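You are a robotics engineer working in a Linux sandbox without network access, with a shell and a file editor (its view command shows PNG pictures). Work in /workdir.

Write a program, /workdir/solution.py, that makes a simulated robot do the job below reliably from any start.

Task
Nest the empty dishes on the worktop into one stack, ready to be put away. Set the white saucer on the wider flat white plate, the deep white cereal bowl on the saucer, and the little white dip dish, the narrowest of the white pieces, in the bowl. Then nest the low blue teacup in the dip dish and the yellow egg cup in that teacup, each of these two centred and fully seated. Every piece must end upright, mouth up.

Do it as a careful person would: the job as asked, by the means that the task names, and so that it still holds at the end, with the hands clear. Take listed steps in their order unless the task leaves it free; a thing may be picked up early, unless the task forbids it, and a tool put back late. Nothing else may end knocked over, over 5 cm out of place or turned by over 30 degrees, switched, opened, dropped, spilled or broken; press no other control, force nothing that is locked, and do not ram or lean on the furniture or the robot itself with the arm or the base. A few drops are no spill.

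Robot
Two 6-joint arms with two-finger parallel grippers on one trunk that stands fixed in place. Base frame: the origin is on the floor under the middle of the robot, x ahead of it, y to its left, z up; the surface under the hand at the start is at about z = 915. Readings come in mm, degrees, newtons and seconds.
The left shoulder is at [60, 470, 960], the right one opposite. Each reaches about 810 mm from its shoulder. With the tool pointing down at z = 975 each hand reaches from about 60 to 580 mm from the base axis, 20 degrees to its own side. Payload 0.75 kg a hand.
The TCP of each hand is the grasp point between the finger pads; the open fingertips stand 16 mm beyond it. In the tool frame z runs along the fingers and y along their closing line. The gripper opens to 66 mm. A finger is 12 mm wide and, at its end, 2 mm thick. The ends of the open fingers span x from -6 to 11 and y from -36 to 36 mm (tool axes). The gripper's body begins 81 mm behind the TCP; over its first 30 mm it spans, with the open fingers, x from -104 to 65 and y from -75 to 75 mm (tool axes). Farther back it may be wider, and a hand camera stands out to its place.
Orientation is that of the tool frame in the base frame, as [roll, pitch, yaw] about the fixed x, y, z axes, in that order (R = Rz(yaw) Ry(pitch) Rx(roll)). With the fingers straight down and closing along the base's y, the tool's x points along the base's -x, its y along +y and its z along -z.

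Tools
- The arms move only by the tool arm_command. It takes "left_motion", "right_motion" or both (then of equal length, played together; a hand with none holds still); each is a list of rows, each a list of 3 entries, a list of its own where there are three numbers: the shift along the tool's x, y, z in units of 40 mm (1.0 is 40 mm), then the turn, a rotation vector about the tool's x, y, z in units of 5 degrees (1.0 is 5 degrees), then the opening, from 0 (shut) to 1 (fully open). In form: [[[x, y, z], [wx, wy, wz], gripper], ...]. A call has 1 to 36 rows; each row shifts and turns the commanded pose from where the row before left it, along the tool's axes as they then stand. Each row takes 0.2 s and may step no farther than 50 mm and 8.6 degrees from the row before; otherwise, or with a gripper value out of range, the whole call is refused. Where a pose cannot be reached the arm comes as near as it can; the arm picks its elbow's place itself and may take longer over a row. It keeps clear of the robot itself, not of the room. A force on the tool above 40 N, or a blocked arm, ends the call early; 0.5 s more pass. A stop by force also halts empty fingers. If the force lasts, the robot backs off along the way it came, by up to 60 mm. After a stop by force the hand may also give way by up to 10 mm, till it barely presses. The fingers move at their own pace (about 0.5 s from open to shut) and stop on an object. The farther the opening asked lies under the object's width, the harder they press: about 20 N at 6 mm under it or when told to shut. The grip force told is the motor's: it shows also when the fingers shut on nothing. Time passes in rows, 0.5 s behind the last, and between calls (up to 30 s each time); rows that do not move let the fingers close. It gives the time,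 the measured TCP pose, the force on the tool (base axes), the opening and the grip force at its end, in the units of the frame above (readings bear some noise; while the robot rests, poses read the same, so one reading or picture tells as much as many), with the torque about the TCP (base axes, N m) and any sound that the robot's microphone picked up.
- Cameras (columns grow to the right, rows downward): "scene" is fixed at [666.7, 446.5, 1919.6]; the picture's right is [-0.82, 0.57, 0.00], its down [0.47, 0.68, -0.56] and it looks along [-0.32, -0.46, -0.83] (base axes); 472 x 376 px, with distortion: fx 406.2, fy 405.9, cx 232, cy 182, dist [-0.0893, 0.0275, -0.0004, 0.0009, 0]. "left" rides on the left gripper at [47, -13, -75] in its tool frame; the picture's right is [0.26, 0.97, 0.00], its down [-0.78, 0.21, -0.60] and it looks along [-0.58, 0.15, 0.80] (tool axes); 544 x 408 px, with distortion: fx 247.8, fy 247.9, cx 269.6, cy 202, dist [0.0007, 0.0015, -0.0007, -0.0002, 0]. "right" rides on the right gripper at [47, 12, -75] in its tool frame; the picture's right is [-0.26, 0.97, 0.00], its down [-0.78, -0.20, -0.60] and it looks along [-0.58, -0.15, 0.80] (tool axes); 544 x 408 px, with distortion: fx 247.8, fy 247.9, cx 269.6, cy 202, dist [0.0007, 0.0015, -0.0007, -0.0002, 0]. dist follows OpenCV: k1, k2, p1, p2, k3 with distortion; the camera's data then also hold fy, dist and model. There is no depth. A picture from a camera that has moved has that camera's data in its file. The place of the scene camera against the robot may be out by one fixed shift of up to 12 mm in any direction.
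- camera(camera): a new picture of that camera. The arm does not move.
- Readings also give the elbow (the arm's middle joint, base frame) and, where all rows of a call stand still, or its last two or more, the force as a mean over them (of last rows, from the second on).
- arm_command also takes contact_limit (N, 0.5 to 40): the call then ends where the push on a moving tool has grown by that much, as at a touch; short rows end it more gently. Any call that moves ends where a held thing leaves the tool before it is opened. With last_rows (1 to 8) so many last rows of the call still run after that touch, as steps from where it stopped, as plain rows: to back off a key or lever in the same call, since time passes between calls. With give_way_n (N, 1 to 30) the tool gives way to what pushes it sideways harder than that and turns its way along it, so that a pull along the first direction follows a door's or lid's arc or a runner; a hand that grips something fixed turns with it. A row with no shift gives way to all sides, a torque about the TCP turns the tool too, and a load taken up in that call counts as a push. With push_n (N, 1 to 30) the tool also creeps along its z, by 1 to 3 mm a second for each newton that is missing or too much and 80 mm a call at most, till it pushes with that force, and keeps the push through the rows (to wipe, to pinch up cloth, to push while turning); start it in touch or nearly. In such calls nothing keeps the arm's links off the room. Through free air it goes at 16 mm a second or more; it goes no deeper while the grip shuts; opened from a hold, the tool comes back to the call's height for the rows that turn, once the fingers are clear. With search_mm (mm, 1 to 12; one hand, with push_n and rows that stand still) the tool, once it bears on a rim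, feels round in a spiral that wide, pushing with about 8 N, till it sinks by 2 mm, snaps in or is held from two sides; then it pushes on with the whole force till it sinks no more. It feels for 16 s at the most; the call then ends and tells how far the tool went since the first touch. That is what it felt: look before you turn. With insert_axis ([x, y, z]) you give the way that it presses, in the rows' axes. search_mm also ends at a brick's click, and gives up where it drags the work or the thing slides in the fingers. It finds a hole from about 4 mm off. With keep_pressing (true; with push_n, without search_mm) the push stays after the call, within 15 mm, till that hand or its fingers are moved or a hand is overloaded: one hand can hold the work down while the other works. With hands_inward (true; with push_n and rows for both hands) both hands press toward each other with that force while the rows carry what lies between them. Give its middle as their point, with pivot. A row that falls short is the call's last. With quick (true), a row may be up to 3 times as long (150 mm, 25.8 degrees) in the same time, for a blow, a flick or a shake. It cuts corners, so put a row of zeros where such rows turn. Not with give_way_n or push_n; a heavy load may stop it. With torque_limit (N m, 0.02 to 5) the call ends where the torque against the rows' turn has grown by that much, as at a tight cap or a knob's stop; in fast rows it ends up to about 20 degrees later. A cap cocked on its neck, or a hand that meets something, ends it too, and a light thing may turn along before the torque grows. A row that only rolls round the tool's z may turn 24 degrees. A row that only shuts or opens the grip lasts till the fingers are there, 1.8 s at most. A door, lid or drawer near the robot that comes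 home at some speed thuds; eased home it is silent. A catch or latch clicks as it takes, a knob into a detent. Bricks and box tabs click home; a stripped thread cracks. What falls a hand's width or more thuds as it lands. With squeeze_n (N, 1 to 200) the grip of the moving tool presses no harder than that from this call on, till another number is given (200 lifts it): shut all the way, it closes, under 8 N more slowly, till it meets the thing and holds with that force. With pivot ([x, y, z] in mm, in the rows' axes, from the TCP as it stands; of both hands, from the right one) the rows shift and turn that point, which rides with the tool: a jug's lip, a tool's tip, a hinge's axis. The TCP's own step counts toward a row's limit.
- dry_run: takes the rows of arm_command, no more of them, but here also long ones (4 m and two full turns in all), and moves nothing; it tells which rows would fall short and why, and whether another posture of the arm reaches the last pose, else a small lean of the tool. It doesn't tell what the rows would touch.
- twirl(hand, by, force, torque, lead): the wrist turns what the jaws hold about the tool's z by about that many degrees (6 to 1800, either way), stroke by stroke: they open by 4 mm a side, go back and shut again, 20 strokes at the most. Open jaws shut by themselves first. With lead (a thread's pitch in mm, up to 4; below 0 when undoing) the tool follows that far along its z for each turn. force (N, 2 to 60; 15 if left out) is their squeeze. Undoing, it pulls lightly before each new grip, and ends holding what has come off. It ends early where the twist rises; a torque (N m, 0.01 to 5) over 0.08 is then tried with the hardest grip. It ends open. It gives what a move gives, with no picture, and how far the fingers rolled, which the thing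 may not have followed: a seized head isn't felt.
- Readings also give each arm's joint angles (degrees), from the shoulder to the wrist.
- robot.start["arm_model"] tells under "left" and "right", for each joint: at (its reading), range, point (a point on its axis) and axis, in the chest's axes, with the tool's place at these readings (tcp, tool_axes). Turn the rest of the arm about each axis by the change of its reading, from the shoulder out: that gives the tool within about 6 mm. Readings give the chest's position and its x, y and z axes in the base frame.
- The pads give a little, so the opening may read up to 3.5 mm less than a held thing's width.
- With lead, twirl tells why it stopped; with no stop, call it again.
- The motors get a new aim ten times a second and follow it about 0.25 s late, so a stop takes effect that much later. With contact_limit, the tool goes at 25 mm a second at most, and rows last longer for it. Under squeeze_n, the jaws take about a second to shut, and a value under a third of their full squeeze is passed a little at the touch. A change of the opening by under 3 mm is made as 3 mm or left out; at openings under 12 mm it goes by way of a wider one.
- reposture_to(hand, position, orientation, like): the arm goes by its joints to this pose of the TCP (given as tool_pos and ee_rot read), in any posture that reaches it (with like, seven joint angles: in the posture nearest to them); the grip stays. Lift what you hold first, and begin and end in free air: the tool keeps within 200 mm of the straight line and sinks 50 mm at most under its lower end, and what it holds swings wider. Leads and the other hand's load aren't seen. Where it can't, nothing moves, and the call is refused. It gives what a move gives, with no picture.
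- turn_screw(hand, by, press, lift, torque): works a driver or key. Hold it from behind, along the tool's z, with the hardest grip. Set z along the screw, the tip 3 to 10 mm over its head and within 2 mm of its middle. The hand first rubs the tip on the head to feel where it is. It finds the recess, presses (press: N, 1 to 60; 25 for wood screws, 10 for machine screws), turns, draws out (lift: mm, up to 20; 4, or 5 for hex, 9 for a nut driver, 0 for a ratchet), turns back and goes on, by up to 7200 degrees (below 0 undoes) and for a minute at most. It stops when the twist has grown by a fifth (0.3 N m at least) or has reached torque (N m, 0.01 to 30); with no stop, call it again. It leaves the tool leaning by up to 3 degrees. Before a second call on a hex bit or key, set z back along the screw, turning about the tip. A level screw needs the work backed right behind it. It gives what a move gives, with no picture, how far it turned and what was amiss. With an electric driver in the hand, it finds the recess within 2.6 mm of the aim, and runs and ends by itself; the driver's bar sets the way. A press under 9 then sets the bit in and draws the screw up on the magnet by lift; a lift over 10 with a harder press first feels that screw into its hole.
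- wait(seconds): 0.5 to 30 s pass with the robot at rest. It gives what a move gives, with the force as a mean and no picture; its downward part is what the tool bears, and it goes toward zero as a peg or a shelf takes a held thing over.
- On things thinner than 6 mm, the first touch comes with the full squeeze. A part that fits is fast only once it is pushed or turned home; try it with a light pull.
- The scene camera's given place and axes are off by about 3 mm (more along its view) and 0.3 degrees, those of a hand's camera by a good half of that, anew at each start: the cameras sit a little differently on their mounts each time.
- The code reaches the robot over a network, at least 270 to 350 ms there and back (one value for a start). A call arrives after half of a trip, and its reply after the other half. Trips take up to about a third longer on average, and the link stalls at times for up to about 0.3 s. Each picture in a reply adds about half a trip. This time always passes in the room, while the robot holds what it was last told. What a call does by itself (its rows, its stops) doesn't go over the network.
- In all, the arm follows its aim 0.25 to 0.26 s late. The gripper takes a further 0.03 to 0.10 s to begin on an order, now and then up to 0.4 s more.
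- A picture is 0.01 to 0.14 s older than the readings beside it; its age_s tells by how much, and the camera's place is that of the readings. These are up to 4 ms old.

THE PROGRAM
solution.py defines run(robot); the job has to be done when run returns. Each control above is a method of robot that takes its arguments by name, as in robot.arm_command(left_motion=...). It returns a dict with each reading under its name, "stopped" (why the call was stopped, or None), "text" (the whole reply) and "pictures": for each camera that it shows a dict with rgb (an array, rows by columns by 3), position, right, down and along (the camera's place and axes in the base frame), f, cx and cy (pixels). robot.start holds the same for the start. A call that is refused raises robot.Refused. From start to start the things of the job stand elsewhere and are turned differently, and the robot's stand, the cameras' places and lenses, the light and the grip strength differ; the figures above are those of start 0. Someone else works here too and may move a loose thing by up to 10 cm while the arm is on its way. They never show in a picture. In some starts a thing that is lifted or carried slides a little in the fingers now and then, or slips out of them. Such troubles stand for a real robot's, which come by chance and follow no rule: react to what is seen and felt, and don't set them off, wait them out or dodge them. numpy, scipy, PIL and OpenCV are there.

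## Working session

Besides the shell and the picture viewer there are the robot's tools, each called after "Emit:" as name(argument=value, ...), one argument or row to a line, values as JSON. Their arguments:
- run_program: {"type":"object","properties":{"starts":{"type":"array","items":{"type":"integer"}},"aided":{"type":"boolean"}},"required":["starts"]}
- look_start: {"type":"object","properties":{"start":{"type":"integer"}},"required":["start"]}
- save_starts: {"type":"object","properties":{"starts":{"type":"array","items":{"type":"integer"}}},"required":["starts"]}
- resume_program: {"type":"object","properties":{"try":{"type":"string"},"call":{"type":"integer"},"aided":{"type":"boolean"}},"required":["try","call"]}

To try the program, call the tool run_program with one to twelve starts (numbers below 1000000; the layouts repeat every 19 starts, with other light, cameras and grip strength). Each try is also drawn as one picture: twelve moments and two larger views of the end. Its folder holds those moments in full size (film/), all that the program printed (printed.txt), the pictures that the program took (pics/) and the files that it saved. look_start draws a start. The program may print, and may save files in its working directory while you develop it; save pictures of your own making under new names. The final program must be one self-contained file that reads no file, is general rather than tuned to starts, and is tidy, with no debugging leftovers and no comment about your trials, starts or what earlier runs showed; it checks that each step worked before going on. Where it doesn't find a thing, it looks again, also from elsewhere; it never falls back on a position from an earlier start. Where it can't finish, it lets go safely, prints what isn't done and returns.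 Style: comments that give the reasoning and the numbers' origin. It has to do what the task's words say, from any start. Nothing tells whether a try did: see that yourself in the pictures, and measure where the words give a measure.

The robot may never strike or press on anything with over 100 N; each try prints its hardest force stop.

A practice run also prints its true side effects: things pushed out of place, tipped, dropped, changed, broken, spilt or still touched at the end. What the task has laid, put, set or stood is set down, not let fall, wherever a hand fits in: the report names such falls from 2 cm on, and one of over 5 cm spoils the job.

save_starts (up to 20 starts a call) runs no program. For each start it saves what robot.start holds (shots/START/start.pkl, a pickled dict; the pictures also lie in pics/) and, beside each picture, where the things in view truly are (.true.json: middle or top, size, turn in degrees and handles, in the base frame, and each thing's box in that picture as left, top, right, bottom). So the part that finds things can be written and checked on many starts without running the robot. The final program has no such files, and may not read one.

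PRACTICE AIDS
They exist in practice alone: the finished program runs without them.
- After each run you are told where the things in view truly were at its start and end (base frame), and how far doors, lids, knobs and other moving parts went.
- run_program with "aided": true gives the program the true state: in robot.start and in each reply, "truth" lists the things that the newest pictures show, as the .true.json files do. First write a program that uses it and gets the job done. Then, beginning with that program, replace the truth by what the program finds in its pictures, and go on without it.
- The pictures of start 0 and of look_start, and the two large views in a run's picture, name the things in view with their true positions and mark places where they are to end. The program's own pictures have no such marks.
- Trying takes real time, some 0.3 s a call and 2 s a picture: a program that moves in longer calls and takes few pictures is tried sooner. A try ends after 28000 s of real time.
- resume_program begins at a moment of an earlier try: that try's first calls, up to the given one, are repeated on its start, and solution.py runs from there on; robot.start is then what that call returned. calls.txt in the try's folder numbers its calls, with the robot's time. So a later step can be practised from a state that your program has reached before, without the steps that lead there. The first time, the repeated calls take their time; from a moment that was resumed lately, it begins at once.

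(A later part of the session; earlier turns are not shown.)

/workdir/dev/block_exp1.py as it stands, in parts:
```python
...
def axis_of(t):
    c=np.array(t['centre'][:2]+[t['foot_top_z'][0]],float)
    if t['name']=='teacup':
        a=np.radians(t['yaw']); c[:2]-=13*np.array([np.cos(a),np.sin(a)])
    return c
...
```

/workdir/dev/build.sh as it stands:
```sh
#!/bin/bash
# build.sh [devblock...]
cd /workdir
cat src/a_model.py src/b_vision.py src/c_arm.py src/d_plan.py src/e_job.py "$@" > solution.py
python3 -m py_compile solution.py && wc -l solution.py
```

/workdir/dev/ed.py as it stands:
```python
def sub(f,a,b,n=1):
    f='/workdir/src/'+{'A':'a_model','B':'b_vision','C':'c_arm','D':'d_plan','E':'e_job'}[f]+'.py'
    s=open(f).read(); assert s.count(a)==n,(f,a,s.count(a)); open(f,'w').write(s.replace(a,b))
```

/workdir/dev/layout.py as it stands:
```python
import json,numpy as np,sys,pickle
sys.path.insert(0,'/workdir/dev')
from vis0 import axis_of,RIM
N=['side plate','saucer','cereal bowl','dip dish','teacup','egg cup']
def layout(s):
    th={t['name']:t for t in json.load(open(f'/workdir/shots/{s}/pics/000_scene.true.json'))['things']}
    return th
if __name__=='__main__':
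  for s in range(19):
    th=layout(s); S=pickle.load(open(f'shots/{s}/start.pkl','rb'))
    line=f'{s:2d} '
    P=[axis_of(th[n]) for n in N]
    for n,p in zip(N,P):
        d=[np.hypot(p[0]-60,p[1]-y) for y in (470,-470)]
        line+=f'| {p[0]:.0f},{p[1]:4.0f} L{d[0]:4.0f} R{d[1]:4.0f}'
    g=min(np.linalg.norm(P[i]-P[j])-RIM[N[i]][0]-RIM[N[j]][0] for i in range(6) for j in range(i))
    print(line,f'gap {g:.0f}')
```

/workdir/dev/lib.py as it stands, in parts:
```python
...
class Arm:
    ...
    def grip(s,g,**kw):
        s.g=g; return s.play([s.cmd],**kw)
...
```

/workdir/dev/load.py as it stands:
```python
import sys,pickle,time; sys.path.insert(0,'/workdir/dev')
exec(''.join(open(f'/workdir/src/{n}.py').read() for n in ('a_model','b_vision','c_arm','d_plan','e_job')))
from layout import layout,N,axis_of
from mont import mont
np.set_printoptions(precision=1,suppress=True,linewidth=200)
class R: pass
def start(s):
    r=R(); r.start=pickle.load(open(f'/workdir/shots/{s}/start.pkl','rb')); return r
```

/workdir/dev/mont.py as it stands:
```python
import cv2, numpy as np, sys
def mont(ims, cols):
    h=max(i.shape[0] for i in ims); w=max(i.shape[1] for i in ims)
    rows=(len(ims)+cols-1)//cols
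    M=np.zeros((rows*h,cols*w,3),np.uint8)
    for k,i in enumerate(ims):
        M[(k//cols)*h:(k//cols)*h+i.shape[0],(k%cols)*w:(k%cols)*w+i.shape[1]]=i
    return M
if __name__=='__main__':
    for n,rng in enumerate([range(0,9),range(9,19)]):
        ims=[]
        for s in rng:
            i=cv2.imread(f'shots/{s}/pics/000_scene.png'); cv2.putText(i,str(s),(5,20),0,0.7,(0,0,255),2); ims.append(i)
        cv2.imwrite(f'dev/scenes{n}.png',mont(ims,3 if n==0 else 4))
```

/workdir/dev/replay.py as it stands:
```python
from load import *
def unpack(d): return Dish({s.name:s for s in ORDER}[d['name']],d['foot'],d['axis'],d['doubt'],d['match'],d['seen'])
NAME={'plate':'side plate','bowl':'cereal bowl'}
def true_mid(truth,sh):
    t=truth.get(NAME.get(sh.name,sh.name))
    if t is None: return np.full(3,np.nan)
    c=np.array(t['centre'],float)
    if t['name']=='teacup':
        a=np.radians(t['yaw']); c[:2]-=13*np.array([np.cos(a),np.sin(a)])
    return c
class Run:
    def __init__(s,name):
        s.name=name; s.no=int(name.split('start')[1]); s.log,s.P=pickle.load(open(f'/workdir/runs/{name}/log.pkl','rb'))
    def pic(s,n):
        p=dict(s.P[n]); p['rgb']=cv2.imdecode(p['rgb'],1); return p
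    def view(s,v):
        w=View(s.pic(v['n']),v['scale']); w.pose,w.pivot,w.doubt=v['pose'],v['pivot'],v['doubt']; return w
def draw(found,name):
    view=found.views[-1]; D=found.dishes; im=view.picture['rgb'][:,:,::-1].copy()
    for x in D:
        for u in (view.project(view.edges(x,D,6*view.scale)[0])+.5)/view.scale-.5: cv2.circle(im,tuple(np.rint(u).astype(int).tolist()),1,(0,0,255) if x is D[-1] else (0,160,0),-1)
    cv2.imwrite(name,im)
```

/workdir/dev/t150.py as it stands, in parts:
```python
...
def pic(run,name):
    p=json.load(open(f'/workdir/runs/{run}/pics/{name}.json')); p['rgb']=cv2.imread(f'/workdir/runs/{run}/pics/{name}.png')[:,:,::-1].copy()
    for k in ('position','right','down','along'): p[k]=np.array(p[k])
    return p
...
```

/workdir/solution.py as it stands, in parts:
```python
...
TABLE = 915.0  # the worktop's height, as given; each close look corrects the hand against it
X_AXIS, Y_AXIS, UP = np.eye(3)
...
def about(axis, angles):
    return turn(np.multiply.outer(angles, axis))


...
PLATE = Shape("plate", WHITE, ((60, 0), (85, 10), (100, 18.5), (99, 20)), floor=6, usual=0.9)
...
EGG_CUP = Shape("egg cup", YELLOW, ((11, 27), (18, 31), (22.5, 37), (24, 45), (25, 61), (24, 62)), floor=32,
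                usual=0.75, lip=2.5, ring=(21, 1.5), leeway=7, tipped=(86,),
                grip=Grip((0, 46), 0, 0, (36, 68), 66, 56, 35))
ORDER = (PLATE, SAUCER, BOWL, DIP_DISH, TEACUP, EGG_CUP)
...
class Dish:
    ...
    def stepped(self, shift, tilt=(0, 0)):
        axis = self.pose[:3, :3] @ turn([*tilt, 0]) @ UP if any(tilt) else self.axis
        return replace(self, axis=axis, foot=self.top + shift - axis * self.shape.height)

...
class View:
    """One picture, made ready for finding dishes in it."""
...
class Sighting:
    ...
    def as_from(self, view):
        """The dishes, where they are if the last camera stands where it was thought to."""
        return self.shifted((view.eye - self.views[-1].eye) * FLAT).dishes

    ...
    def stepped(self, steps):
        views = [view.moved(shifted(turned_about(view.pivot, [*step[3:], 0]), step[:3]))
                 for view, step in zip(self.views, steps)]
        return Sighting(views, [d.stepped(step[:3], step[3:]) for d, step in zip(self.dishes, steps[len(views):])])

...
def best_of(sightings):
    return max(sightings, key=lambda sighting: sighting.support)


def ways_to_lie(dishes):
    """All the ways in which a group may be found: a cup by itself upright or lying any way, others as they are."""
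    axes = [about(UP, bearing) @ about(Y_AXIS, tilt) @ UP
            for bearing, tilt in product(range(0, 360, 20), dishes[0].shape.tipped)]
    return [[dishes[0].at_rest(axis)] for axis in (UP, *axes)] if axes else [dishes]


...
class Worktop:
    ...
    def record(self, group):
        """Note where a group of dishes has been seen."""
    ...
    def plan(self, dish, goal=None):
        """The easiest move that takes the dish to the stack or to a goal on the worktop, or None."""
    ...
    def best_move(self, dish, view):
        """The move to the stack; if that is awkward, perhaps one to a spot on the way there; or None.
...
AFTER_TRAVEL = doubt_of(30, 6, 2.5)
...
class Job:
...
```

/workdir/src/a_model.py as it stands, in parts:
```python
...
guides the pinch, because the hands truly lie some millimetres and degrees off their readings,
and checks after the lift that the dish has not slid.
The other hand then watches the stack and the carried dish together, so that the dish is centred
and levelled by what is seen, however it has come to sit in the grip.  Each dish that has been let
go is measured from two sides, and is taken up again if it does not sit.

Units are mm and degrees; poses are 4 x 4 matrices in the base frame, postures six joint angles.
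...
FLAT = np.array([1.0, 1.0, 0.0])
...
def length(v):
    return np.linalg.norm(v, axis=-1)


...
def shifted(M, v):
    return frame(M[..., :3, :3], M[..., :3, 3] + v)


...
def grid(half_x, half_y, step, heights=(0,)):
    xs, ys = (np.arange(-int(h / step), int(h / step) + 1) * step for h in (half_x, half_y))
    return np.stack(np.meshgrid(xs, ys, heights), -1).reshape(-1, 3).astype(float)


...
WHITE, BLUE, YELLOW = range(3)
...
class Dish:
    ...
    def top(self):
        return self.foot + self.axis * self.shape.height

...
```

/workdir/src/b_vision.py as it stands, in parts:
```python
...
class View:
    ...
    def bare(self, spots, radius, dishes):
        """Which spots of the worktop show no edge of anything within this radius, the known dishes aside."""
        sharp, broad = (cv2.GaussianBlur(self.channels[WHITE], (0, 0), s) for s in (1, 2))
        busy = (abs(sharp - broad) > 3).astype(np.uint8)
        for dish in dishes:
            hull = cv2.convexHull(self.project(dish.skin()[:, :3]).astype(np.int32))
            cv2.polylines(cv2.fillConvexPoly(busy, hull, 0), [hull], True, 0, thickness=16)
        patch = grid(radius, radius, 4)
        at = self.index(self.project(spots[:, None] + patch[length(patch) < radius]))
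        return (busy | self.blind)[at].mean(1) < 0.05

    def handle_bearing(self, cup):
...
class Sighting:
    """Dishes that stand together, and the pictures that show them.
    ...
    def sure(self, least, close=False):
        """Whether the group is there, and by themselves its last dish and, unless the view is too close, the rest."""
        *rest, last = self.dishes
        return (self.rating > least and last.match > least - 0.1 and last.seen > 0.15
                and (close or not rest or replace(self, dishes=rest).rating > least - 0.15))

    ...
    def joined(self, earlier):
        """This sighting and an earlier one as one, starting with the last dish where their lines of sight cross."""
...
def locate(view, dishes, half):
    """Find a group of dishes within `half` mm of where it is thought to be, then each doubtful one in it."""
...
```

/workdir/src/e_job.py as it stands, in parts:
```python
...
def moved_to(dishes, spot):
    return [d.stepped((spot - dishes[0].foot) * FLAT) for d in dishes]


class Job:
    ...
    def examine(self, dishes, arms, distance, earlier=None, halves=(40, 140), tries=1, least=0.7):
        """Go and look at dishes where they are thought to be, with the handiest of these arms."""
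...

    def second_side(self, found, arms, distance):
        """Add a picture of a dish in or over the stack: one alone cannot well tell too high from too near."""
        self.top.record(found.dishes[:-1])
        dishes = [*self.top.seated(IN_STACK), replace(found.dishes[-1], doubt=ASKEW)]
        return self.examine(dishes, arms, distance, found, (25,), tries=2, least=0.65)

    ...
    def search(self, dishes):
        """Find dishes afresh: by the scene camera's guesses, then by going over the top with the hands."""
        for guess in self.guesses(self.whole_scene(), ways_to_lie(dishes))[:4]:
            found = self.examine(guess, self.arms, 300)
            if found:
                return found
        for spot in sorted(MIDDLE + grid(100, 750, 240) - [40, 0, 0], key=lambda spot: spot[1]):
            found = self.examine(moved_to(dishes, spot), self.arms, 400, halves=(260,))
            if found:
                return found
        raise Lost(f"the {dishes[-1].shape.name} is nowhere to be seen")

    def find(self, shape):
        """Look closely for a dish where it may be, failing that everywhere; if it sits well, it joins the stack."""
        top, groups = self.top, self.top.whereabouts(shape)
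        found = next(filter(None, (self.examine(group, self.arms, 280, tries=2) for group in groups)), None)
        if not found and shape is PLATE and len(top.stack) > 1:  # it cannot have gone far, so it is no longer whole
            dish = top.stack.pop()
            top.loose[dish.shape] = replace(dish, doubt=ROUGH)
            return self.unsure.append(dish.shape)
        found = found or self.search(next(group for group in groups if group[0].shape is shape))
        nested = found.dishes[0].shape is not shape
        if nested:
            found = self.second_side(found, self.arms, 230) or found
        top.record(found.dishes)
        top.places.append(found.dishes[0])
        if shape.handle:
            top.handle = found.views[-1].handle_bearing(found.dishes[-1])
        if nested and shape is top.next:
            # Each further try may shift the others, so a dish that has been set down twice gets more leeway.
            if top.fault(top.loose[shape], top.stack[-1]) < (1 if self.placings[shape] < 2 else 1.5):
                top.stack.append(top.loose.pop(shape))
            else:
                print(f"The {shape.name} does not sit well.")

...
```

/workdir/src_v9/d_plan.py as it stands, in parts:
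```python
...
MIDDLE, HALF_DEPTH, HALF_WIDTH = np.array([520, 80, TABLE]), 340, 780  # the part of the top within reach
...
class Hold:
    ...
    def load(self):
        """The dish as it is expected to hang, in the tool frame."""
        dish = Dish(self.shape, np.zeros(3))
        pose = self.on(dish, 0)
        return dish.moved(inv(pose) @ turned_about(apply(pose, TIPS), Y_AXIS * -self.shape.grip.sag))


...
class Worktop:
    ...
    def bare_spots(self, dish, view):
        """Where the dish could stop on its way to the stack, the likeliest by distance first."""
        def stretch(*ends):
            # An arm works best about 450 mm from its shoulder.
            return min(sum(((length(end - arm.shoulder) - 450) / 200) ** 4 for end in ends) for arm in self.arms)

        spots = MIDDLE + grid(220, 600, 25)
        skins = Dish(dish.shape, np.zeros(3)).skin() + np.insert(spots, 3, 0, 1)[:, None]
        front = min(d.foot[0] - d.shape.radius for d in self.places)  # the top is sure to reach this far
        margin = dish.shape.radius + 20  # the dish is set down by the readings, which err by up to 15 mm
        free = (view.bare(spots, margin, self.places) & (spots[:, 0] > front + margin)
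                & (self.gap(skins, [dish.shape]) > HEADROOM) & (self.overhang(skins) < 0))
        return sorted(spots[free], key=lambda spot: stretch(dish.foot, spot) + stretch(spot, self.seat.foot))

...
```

View /workdir/dev/v.png

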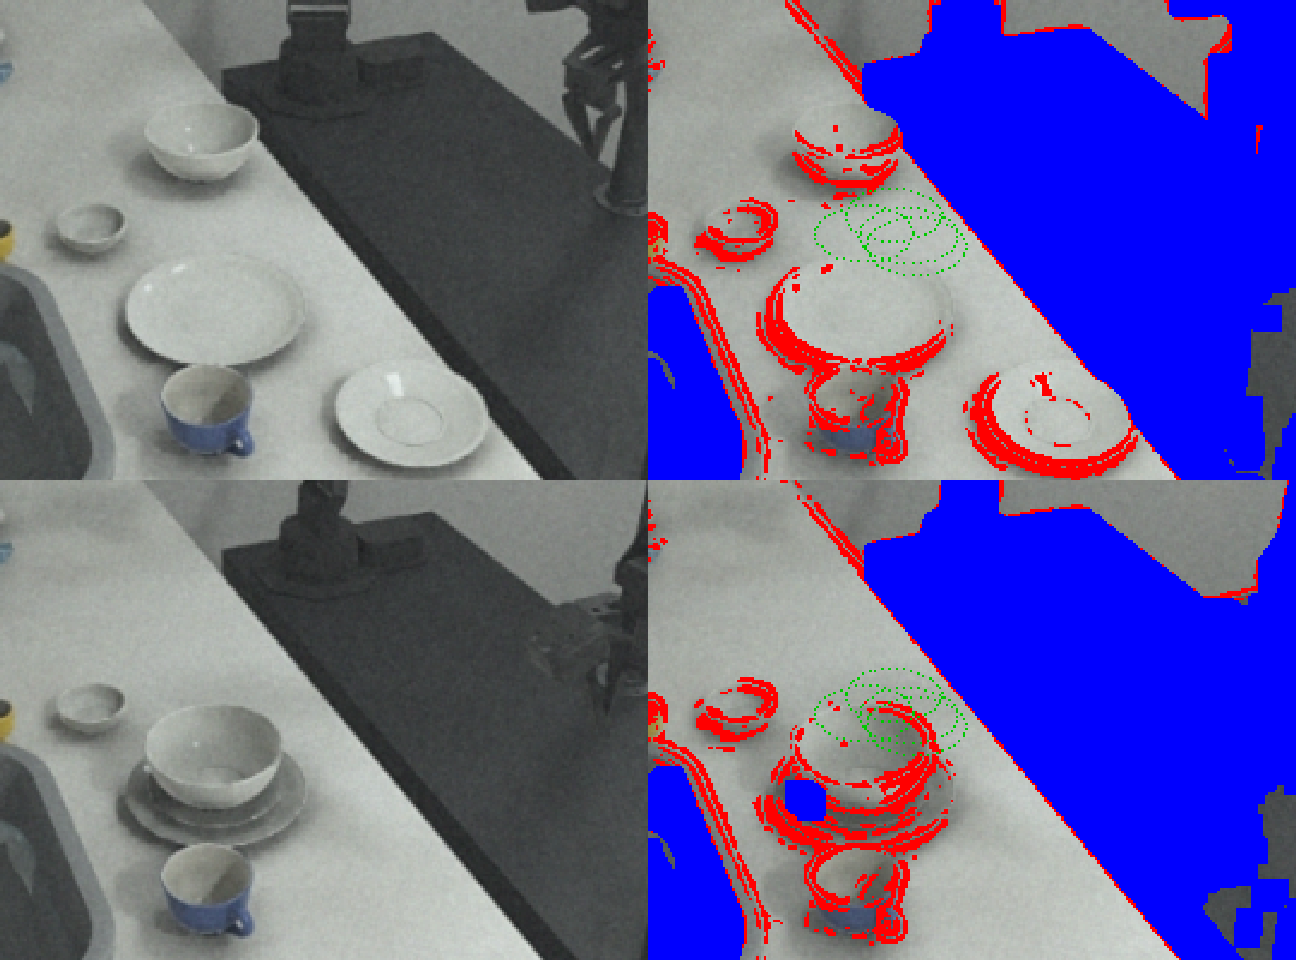

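```bash
cd /workdir/dev && cat > tlying.py <<'EOF'
import pickle,glob,numpy as np
rows=[]
for f in sorted(glob.glob('/workdir/runs/*/log.pkl')):
    try: log,P=pickle.load(open(f,'rb'))
    except Exception as e: continue
    best={}
    for e in log:
        if e.get('tag') not in('exam','pick') or len(e['found'])!=1: continue
        d=e['found'][0]
        if d['name'] not in('egg cup','teacup'): continue
        sup=d['seen']*(d['match']-.45)
        k=(e['n'],e.get('half'))
        if k not in best or sup>best[k][0]: best[k]=(sup,e)
    for k,(s,e) in best.items():
        d=e['found'][0]; tilt=np.degrees(np.arccos(d['axis'][2])); t=e['truth'].get(d['name'],{})
        if tilt>30 : print(f.split('/')[3],k,e['tag'],d['name'],f"tilt{tilt:.0f} m{d['match']:.2f} s{d['seen']:.2f}",'true',t.get('tilt'),np.round(np.array(t.get('centre',[0,0,0]))[:2]-d['foot'][:2]))
        elif e['tag']=='exam': rows.append((d['name'],d['match'],e['half']))
for n in ('egg cup','teacup'):
    m=np.array([r[1] for r in rows if r[0]==n]); print(n,len(m),np.round(np.percentile(m,[0,5,10,25,50,75]),2))
EOF
python3 tlying.py | tail -70
```

```text
018_start66 (12, 140) exam teacup tilt58 m0.79 s1.00 true 58 [-11.  32.]
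018_start66 (18, 25) pick teacup tilt58 m0.86 s0.71 true 58 [-10.  28.]
019_start63 (12, 140) exam egg cup tilt86 m0.97 s1.00 true 86 [ 12. -28.]
019_start63 (17, 25) pick egg cup tilt86 m0.80 s1.00 true 86 [ 16. -21.]
019_start63 (19, 8) pick egg cup tilt86 m0.93 s0.97 true 86 [ 18. -28.]
019_start63 (39, 40) exam egg cup tilt86 m1.01 s0.84 true 87 [ -7. -30.]
019_start63 (43, 25) pick egg cup tilt86 m0.89 s0.72 true 87 [-14. -28.]
019_start63 (45, 8) pick egg cup tilt86 m0.00 s0.30 true 87 [-21. -37.]
019_start63 (52, 40) exam egg cup tilt86 m1.02 s0.85 true 87 [-20. -38.]
019_start63 (56, 25) pick egg cup tilt86 m0.90 s0.70 true 87 [-18. -28.]
019_start63 (58, 8) pick egg cup tilt86 m0.00 s0.27 true 87 [-21. -38.]
019_start63 (65, 40) exam egg cup tilt86 m1.05 s0.88 true 87 [-21. -38.]
019_start63 (69, 25) pick egg cup tilt86 m0.89 s0.76 true 87 [-22. -28.]
019_start63 (71, 8) pick egg cup tilt86 m0.00 s0.21 true 87 [-23. -37.]
019_start63 (78, 40) exam egg cup tilt86 m1.03 s0.89 true 87 [-23. -37.]
019_start63 (82, 25) pick egg cup tilt86 m0.89 s0.79 true 87 [-24. -27.]
019_start63 (84, 8) pick egg cup tilt86 m1.02 s0.27 true 87 [-22. -36.]
019_start63 (119, 40) exam egg cup tilt86 m0.34 s0.91 true 0 [-32. -48.]
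022_start114 (181, 140) exam teacup tilt58 m0.86 s0.76 true 42 [-37.  55.]
022_start114 (185, 25) pick teacup tilt58 m0.47 s1.00 true 42 [-34.  51.]
022_start114 (187, 40) exam teacup tilt58 m0.23 s0.96 true 42 [-28.  57.]
022_start114 (190, 40) exam teacup tilt58 m0.84 s0.74 true 42 [-27.  58.]
022_start114 (194, 25) pick teacup tilt58 m0.35 s0.85 true 42 [-28.  53.]
022_start114 (196, 40) exam teacup tilt58 m0.28 s1.00 true 42 [-27.  54.]
022_start114 (199, 40) exam teacup tilt58 m0.83 s0.76 true 42 [-26.  54.]
022_start114 (203, 25) pick teacup tilt58 m0.37 s1.00 true 42 [-30.  50.]
022_start114 (205, 40) exam teacup tilt58 m0.23 s0.95 true 42 [-27.  53.]
022_start114 (208, 40) exam teacup tilt58 m0.79 s0.73 true 42 [-24.  55.]
022_start114 (212, 25) pick teacup tilt58 m0.35 s1.00 true 42 [-29.  54.]
022_start114 (214, 40) exam teacup tilt58 m0.28 s1.00 true 42 [-27.  56.]
022_start114 (217, 40) exam teacup tilt58 m0.84 s0.69 true 42 [-25.  58.]
022_start114 (221, 25) pick teacup tilt58 m0.33 s1.00 true 42 [-24.  53.]
022_start114 (223, 40) exam teacup tilt58 m0.27 s1.00 true 42 [-25.  53.]
022_start114 (226, 40) exam teacup tilt58 m0.82 s0.72 true 42 [-22.  55.]
022_start114 (230, 25) pick teacup tilt58 m0.33 s1.00 true 42 [-25.  58.]
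022_start114 (232, 40) exam teacup tilt58 m0.20 s0.99 true 42 [-25.  59.]
022_start114 (235, 40) exam teacup tilt58 m0.81 s0.69 true 42 [-23.  61.]
022_start114 (239, 25) pick teacup tilt58 m0.38 s0.62 true 42 [-26.  59.]
022_start114 (241, 40) exam teacup tilt58 m0.18 s0.94 true 42 [-23.  61.]
022_start114 (244, 40) exam teacup tilt58 m0.79 s0.71 true 42 [-22.  62.]
022_start114 (248, 25) pick teacup tilt58 m0.33 s1.00 true 42 [-27.  65.]
022_start114 (250, 40) exam teacup tilt58 m0.20 s0.93 true 42 [-26.  65.]
022_start114 (253, 40) exam teacup tilt58 m0.59 s0.84 true 42 [-21.  69.]
022_start114 (263, 40) exam teacup tilt58 m0.31 s1.00 true 42 [-497.  358.]
022_start114 (266, 40) exam teacup tilt58 m0.54 s1.00 true 42 [-36.  23.]
022_start114 (269, 40) exam teacup tilt58 m0.40 s1.00 true 42 [-235.  676.]
022_start114 (272, 40) exam teacup tilt58 m0.25 s1.00 true 42 [ -8. -82.]
022_start114 (272, 140) exam teacup tilt58 m0.75 s0.85 true 42 [-22. -35.]
022_start114 (276, 25) pick teacup tilt58 m0.28 s1.00 true 42 [-26.  67.]
026_start114 (14, 140) exam teacup tilt42 m0.90 s0.93 true 42 [-28.  16.]
026_start114 (20, 25) pick teacup tilt42 m0.94 s0.84 true 42 [-27.  19.]
026_start114 (22, 8) pick teacup tilt42 m0.95 s0.78 true 42 [-23.  22.]
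027_start66 (12, 140) exam teacup tilt58 m0.79 s1.00 true 58 [-11.  32.]
027_start66 (20, 25) pick teacup tilt58 m1.07 s0.90 true 58 [-14.  29.]
027_start66 (22, 8) pick teacup tilt57 m1.36 s0.81 true 58 [-12.  27.]
027_start66 (39, 140) exam teacup tilt59 m0.79 s1.00 true 58 [-1. 34.]
027_start66 (43, 25) pick teacup tilt58 m0.83 s0.94 true 58 [-17.  28.]
027_start66 (45, 8) pick teacup tilt59 m0.99 s0.74 true 58 [-21.  23.]
egg cup 198 [0.01 0.14 0.22 0.49 0.93 1.04]
teacup 127 [0.   0.26 0.32 0.81 1.   1.1 ]
```

```bash
cd /workdir/dev && cp -r ../src ../src_v10_before && cat > e37.py <<'EOF'
from ed import sub
sub('A','''and checks after the lift that the dish has not slid.
The other hand then watches the stack and the carried dish together, so that the dish is centred
and levelled by what is seen, however it has come to sit in the grip.  Each dish that has been let
go is measured from two sides, and is taken up again if it does not sit.
''','''and checks after the lift that the dish has not slid.  The other hand then watches the stack and
the carried dish together, so that the dish is centred and levelled by what is seen, however it
has come to sit in the grip.  Each dish that has been let go is measured from two sides, and is
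taken up again if it does not sit.
''')
sub('B','''        busy = (abs(sharp - broad) > 3).astype(np.uint8)
''','''        busy = ((abs(sharp - broad) > 3) | self.blind).astype(np.uint8)
''')
sub('B','''        return (busy | self.blind)[at].mean(1) < 0.05
''','''        return busy[at].mean(1) < 0.05
''')
sub('D','''        free = (view.bare(spots, margin, self.places) & (spots[:, 0] > front + margin)
''','''        free = (view.bare(spots, margin, [*self.places, *self.stack]) & (spots[:, 0] > front + margin)
''')
sub('E','''    def second_side(self, found, arms, distance):
''','''    def identify(self, dishes, distance, **how):
        """Examine dishes with either hand.  A cup that fits only fairly has to fit from a second side as well.

        There are mugs of the cups' colours, and from one side part of a mug can pass for a cup that lies.
        """
        found = self.examine(dishes, self.arms, distance, **how)
        if found and found.dishes[0].shape.colour != WHITE and found.rating < 0.85:
            return self.examine([found.dishes[0].settled], self.arms, 280, found, (40,), tries=2)
        return found

    def second_side(self, found, arms, distance):
''')
sub('E','''            found = self.examine(guess, self.arms, 300)
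''','''            found = self.identify(guess, 300)
''')
sub('E','''        for spot in sorted(MIDDLE + grid(100, 750, 240) - [40, 0, 0], key=lambda spot: spot[1]):
            found = self.examine(moved_to(dishes, spot), self.arms, 400, halves=(260,))
''','''        # A dish that something hides from the scene camera is likeliest to stand near the others.
        plate = self.top.stack[0].foot
        for spot in sorted(MIDDLE + grid(100, 750, 240) - [20, 0, 0], key=lambda spot: length(spot - plate)):
            found = self.identify(moved_to(dishes, spot), 400, halves=(260,))
''')
sub('E','''(self.examine(group, self.arms, 280, tries=2) for group in groups)''','''(self.identify(group, 280, tries=2) for group in groups)''')
EOF
python3 e37.py && python3 t150.py && cat > tjoin.py <<'EOF'
from replay import *
from t150 import pic
import glob
# two-sided fits of single cups that really are there: the look from afar joined with the picking hand's first look
n=0
for f in sorted(glob.glob('/workdir/runs/*/log.pkl'))[::-1]:
    name=f.split('/')[3]
    if name[:3]<'018': continue
    R=Run(name); last={}
    for e in R.log:
        if len(e['found'])!=1 or e['found'][0]['name'] not in('egg cup','teacup') or e['tag'] not in('exam','pick'): continue
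        d=e['found'][0]
        if e['tag']=='exam' and d['match']>0.7: last[d['name']]=e
        elif e['tag']=='pick' and e['half']==25 and d['name'] in last:
            a=last.pop(d['name']); first=Sighting([R.view(a['views'][0])],[unpack(a['found'][0])])
            if first.rating>0.87 and not first.dishes[0].lying: continue
            v=R.view(e['given'][0]); v=v.shifted((first.dishes[0].foot-e['given'][1][0]['foot'])*FLAT)
            s=locate(v,[first.dishes[0].settled],40); j=s.joined(first)
            print(name,e['n'],d['name'],f'tilt {first.dishes[0].tilt:.0f} first {first.rating:.2f} second {s.rating:.2f} both {j.rating:.2f}',j.sure(0.7),flush=True)
EOF
timeout 120 python3 tjoin.py | head -50
```

```text
100 [[345.0, -20.0], [345.0, -45.0], [370.0, -45.0], [345.0, -70.0], [395.0, -45.0], [370.0, -70.0], [345.0, -95.0], [395.0, -70.0], [370.0, -95.0], [420.0, -70.0], [345.0, -120.0], [395.0, -95.0], [445.0, -70.0], [370.0, -120.0], [420.0, -95.0], [345.0, -145.0], [395.0, -120.0], [470.0, -70.0], [445.0, -95.0], [370.0, -145.0]]
direct None
(np.float64(10.558789518674494), 'right', array([345., -45., 915.])) 12.467904567718506
197 [[370.0, -145.0], [445.0, -245.0], [395.0, -170.0], [345.0, -120.0], [420.0, -195.0], [320.0, -95.0], [420.0, -220.0], [445.0, -220.0], [320.0, -120.0], [395.0, -195.0], [345.0, -145.0], [370.0, -170.0], [395.0, -145.0], [370.0, -120.0], [420.0, -170.0], [420.0, -245.0], [445.0, -195.0], [395.0, -220.0], [320.0, -145.0], [470.0, -220.0]]
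direct None
(np.float64(18.806543330074575), 'right', array([ 345., -145.,  915.])) 1.7481215000152588
031_start84 232 egg cup tilt 0 first 0.78 second 1.01 both 0.92 True
031_start131 221 egg cup tilt 0 first 0.74 second 0.85 both 0.83 True
031_start131 249 egg cup tilt 0 first 0.85 second 1.04 both 0.98 True
031_start122 154 teacup tilt 0 first 0.80 second 0.86 both 0.85 True
028_start122 149 teacup tilt 0 first 0.79 second 0.91 both 0.88 True
027_start66 20 teacup tilt 57 first 0.78 second 1.07 both 0.95 True
027_start66 43 teacup tilt 59 first 0.79 second 0.83 both 0.81 True
026_start114 20 teacup tilt 42 first 0.89 second 0.94 both 0.92 True
022_start118 180 egg cup tilt 0 first 0.82 second 0.89 both 0.90 True
022_start114 185 teacup tilt 58 first 0.86 second 0.46 both 0.60 False
022_start114 194 teacup tilt 58 first 0.84 second 0.40 both 0.60 False
022_start114 203 teacup tilt 58 first 0.83 second 0.40 both 0.57 False
022_start114 212 teacup tilt 58 first 0.79 second 0.39 both 0.59 False
022_start114 221 teacup tilt 58 first 0.84 second 0.41 both 0.60 False
022_start114 230 teacup tilt 58 first 0.82 second 0.36 both 0.52 False
022_start114 239 teacup tilt 58 first 0.81 second 0.32 both 0.46 False
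022_start114 248 teacup tilt 58 first 0.79 second 0.49 both 0.68 False
022_start114 276 teacup tilt 58 first 0.73 second 0.35 both 0.49 False
022_start112 158 teacup tilt 0 first 0.82 second 1.02 both 0.94 True
022_start110 202 egg cup tilt 0 first 0.75 second 0.76 both 0.77 True
022_start109 143 teacup tilt 0 first 0.84 second 0.79 both 0.81 True
020_start80 173 egg cup tilt 0 first 0.78 second 0.83 both 0.86 True
020_start77 183 egg cup tilt 0 first 0.76 second 1.08 both 1.00 True
019_start63 17 egg cup tilt 86 first 0.97 second 0.80 both 0.87 True
019_start63 43 egg cup tilt 86 first 1.01 second 0.90 both 0.95 True
019_start63 56 egg cup tilt 86 first 1.02 second 0.90 both 0.96 True
019_start63 69 egg cup tilt 86 first 1.05 second 0.89 both 0.97 True
019_start63 82 egg cup tilt 86 first 1.03 second 0.88 both 0.97 True
018_start66 18 teacup tilt 59 first 0.78 second 0.86 both 0.84 True
018_start66 28 teacup tilt 0 first 0.86 second 0.91 both 0.90 True
```

```bash
cd /workdir/dev && python3 - <<'EOF'
from ed import sub
sub('E','''self.arms, 280, found, (40,), tries=2)''','''self.arms, 280, found, (40,), tries=2, least=0.65)''')
EOF
cat > t148.py <<'EOF'
from t150 import *
for n,spot in (('032_right',(500,-160)),('028_left',(500,80)),('024_right',(500,-160)),('020_left',(500,320)),('035_right',(500,-640))):
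    t0=time.time(); v=View(pic('037_start148',n)); v.doubt=AFTER_TRAVEL
    g=[Dish(EGG_CUP,np.r_[spot,TABLE])]
    f=best_of(locate(v,way,260) for way in ways_to_lie(g)); d=f.dishes[0]
    print(n,f.as_from(v)[0].foot,round(d.tilt),round(d.match,2),round(d.seen,2),f.sure(0.7),f'{time.time()-t0:.0f}s',flush=True)
EOF
python3 t148.py; ./build.sh; cd ..; awk 'length>120' solution.py | head; python3 -m pyflakes solution.py 2>/dev/null | head; diff dev/final_036.py solution.py
```

```text
032_right [685.8 -63.3 915. ] 0 1.04 1.0 True 9s
028_left [671.9 -51.3 915. ] 0 0.89 1.0 True 8s
024_right [649.2 -91.2 915. ] 0 0.98 0.74 True 5s
020_left [678.3 525.6 935.8] 86 0.0 0.42 False 10s
035_right [ 766.7 -634.9  935.8] 86 0.64 0.53 False 6s
1677 solution.py
6,9c6,9
< and checks after the lift that the dish has not slid.
< The other hand then watches the stack and the carried dish together, so that the dish is centred
< and levelled by what is seen, however it has come to sit in the grip.  Each dish that has been let
< go is measured from two sides, and is taken up again if it does not sit.
---
> and checks after the lift that the dish has not slid.  The other hand then watches the stack and
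> the carried dish together, so that the dish is centred and levelled by what is seen, however it
> has come to sit in the grip.  Each dish that has been let go is measured from two sides, and is
> taken up again if it does not sit.
513c513
<         busy = (abs(sharp - broad) > 3).astype(np.uint8)
---
>         busy = ((abs(sharp - broad) > 3) | self.blind).astype(np.uint8)
519c519
<         return (busy | self.blind)[at].mean(1) < 0.05
---
>         return busy[at].mean(1) < 0.05
1155c1155
<         free = (view.bare(spots, margin, self.places) & (spots[:, 0] > front + margin)
---
>         free = (view.bare(spots, margin, [*self.places, *self.stack]) & (spots[:, 0] > front + margin)
1317a1318,1327
>     def identify(self, dishes, distance, **how):
>         """Examine dishes with either hand.  A cup that fits only fairly has to fit from a second side as well.
> 
>         There are mugs of the cups' colours, and from one side part of a mug can pass for a cup that lies.
>         """
>         found = self.examine(dishes, self.arms, distance, **how)
>         if found and found.dishes[0].shape.colour != WHITE and found.rating < 0.85:
>             return self.examine([found.dishes[0].settled], self.arms, 280, found, (40,), tries=2, least=0.65)
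>         return found
> 
1378c1388
<             found = self.examine(guess, self.arms, 300)
---
>             found = self.identify(guess, 300)
1381,1382c1391,1394
<         for spot in sorted(MIDDLE + grid(100, 750, 240) - [40, 0, 0], key=lambda spot: spot[1]):
<             found = self.examine(moved_to(dishes, spot), self.arms, 400, halves=(260,))
---
>         # A dish that something hides from the scene camera is likeliest to stand near the others.
>         plate = self.top.stack[0].foot
>         for spot in sorted(MIDDLE + grid(100, 750, 240) - [20, 0, 0], key=lambda spot: length(spot - plate)):
>             found = self.identify(moved_to(dishes, spot), 400, halves=(260,))
1390c1402
<         found = next(filter(None, (self.examine(group, self.arms, 280, tries=2) for group in groups)), None)
---
>         found = next(filter(None, (self.identify(group, 280, tries=2) for group in groups)), None)
```

```bash
cd /workdir/dev && cp ../solution.py final_038.py && cat > tstress.py <<'EOF'
import os
os.environ['OMP_NUM_THREADS']=os.environ['OPENBLAS_NUM_THREADS']='1'
from load import *
cv2.setNumThreads(1)
rng=np.random.default_rng(int(sys.argv[1]))
for s in rng.permutation(list(range(200,260))+list(range(19))):
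    r=start(s); job=Job(r); top=job.top; th=layout(s); t0=time.time()
    D={sh:Dish(sh,np.r_[axis_of(th[n])[:2],TABLE]) for sh,n in zip(ORDER,N)}
    for d in D.values(): top.places.append(d); top.record([d])
    sh=ORDER[rng.integers(1,6)]; front=min(d.foot[0]-d.shape.radius for d in D.values())
    for _ in range(200):
        v=about(UP,rng.uniform(0,360))@X_AXIS*rng.uniform(50,100); d=D[sh].stepped(v)
        if d.foot[0]-sh.radius>front-10 and v[0]<45 and all(length(d.foot-o.foot)>sh.radius+o.shape.radius+10 for o in D.values() if o.shape is not sh): break
    top.places.append(d); top.record([d]); line=f'{s:3d} moved {sh.name} to {d.foot[:2]} plate {D[PLATE].foot[:2]}'
    top.handle=th['teacup']['yaw']; view=View(r.start['pictures']['scene'])
    view.blind[:]=False; view.channels[WHITE][:]=0
    for sh in ORDER[1:]:
        m=top.best_move(top.loose[sh],view)
        if not m: line+=f' NONE {sh.name} '+str({o.shape.name:np.rint(o.foot[:2]).tolist() for o in top.loose.values()}); break
        if m.goal:
            line+=f' ({m.hold.arm.side[0]}{m.cost:.0f})'; top.record([m.goal]); top.places.append(m.goal); m=top.plan(top.loose[sh])
            if not m: line+=' NONE2'; break
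        line+=f' |{m.hold.arm.side[0]}{m.cost:.0f}'
        top.loose.pop(sh); top.stack.append(top.seat)
    print(line,f'{time.time()-t0:.0f}s',flush=True)
EOF
nohup nice -n 19 timeout 1300 python3 tstress.py 1 > stress1.txt 2>&1 &
sleep 20; cat stress1.txt
```

```text
256 moved egg cup to [ 790.2 -298.4] plate [ 480. -180.] |r3 |r0 |r1 (l12) |r1 (r15) |r1 10s
254 moved saucer to [426.3 362.2] plate [ 416. -102.] |l1 |r0 |r1 |l4 (r13) |r1 3s
216 moved egg cup to [ 634.6 -246.2] plate [ 416. -102.] |l2 |r0 |r1 |l4 |r2 1s
220 moved saucer to [353.8 167.9] plate [420. -58.] |r2 |r0 |r1 |l4 |r2 1s
214 moved dip dish to [ 506.2 -119.3] plate [304. 105.] |l1 |r1 |r3 |l1 (r14) |l1 3s
```

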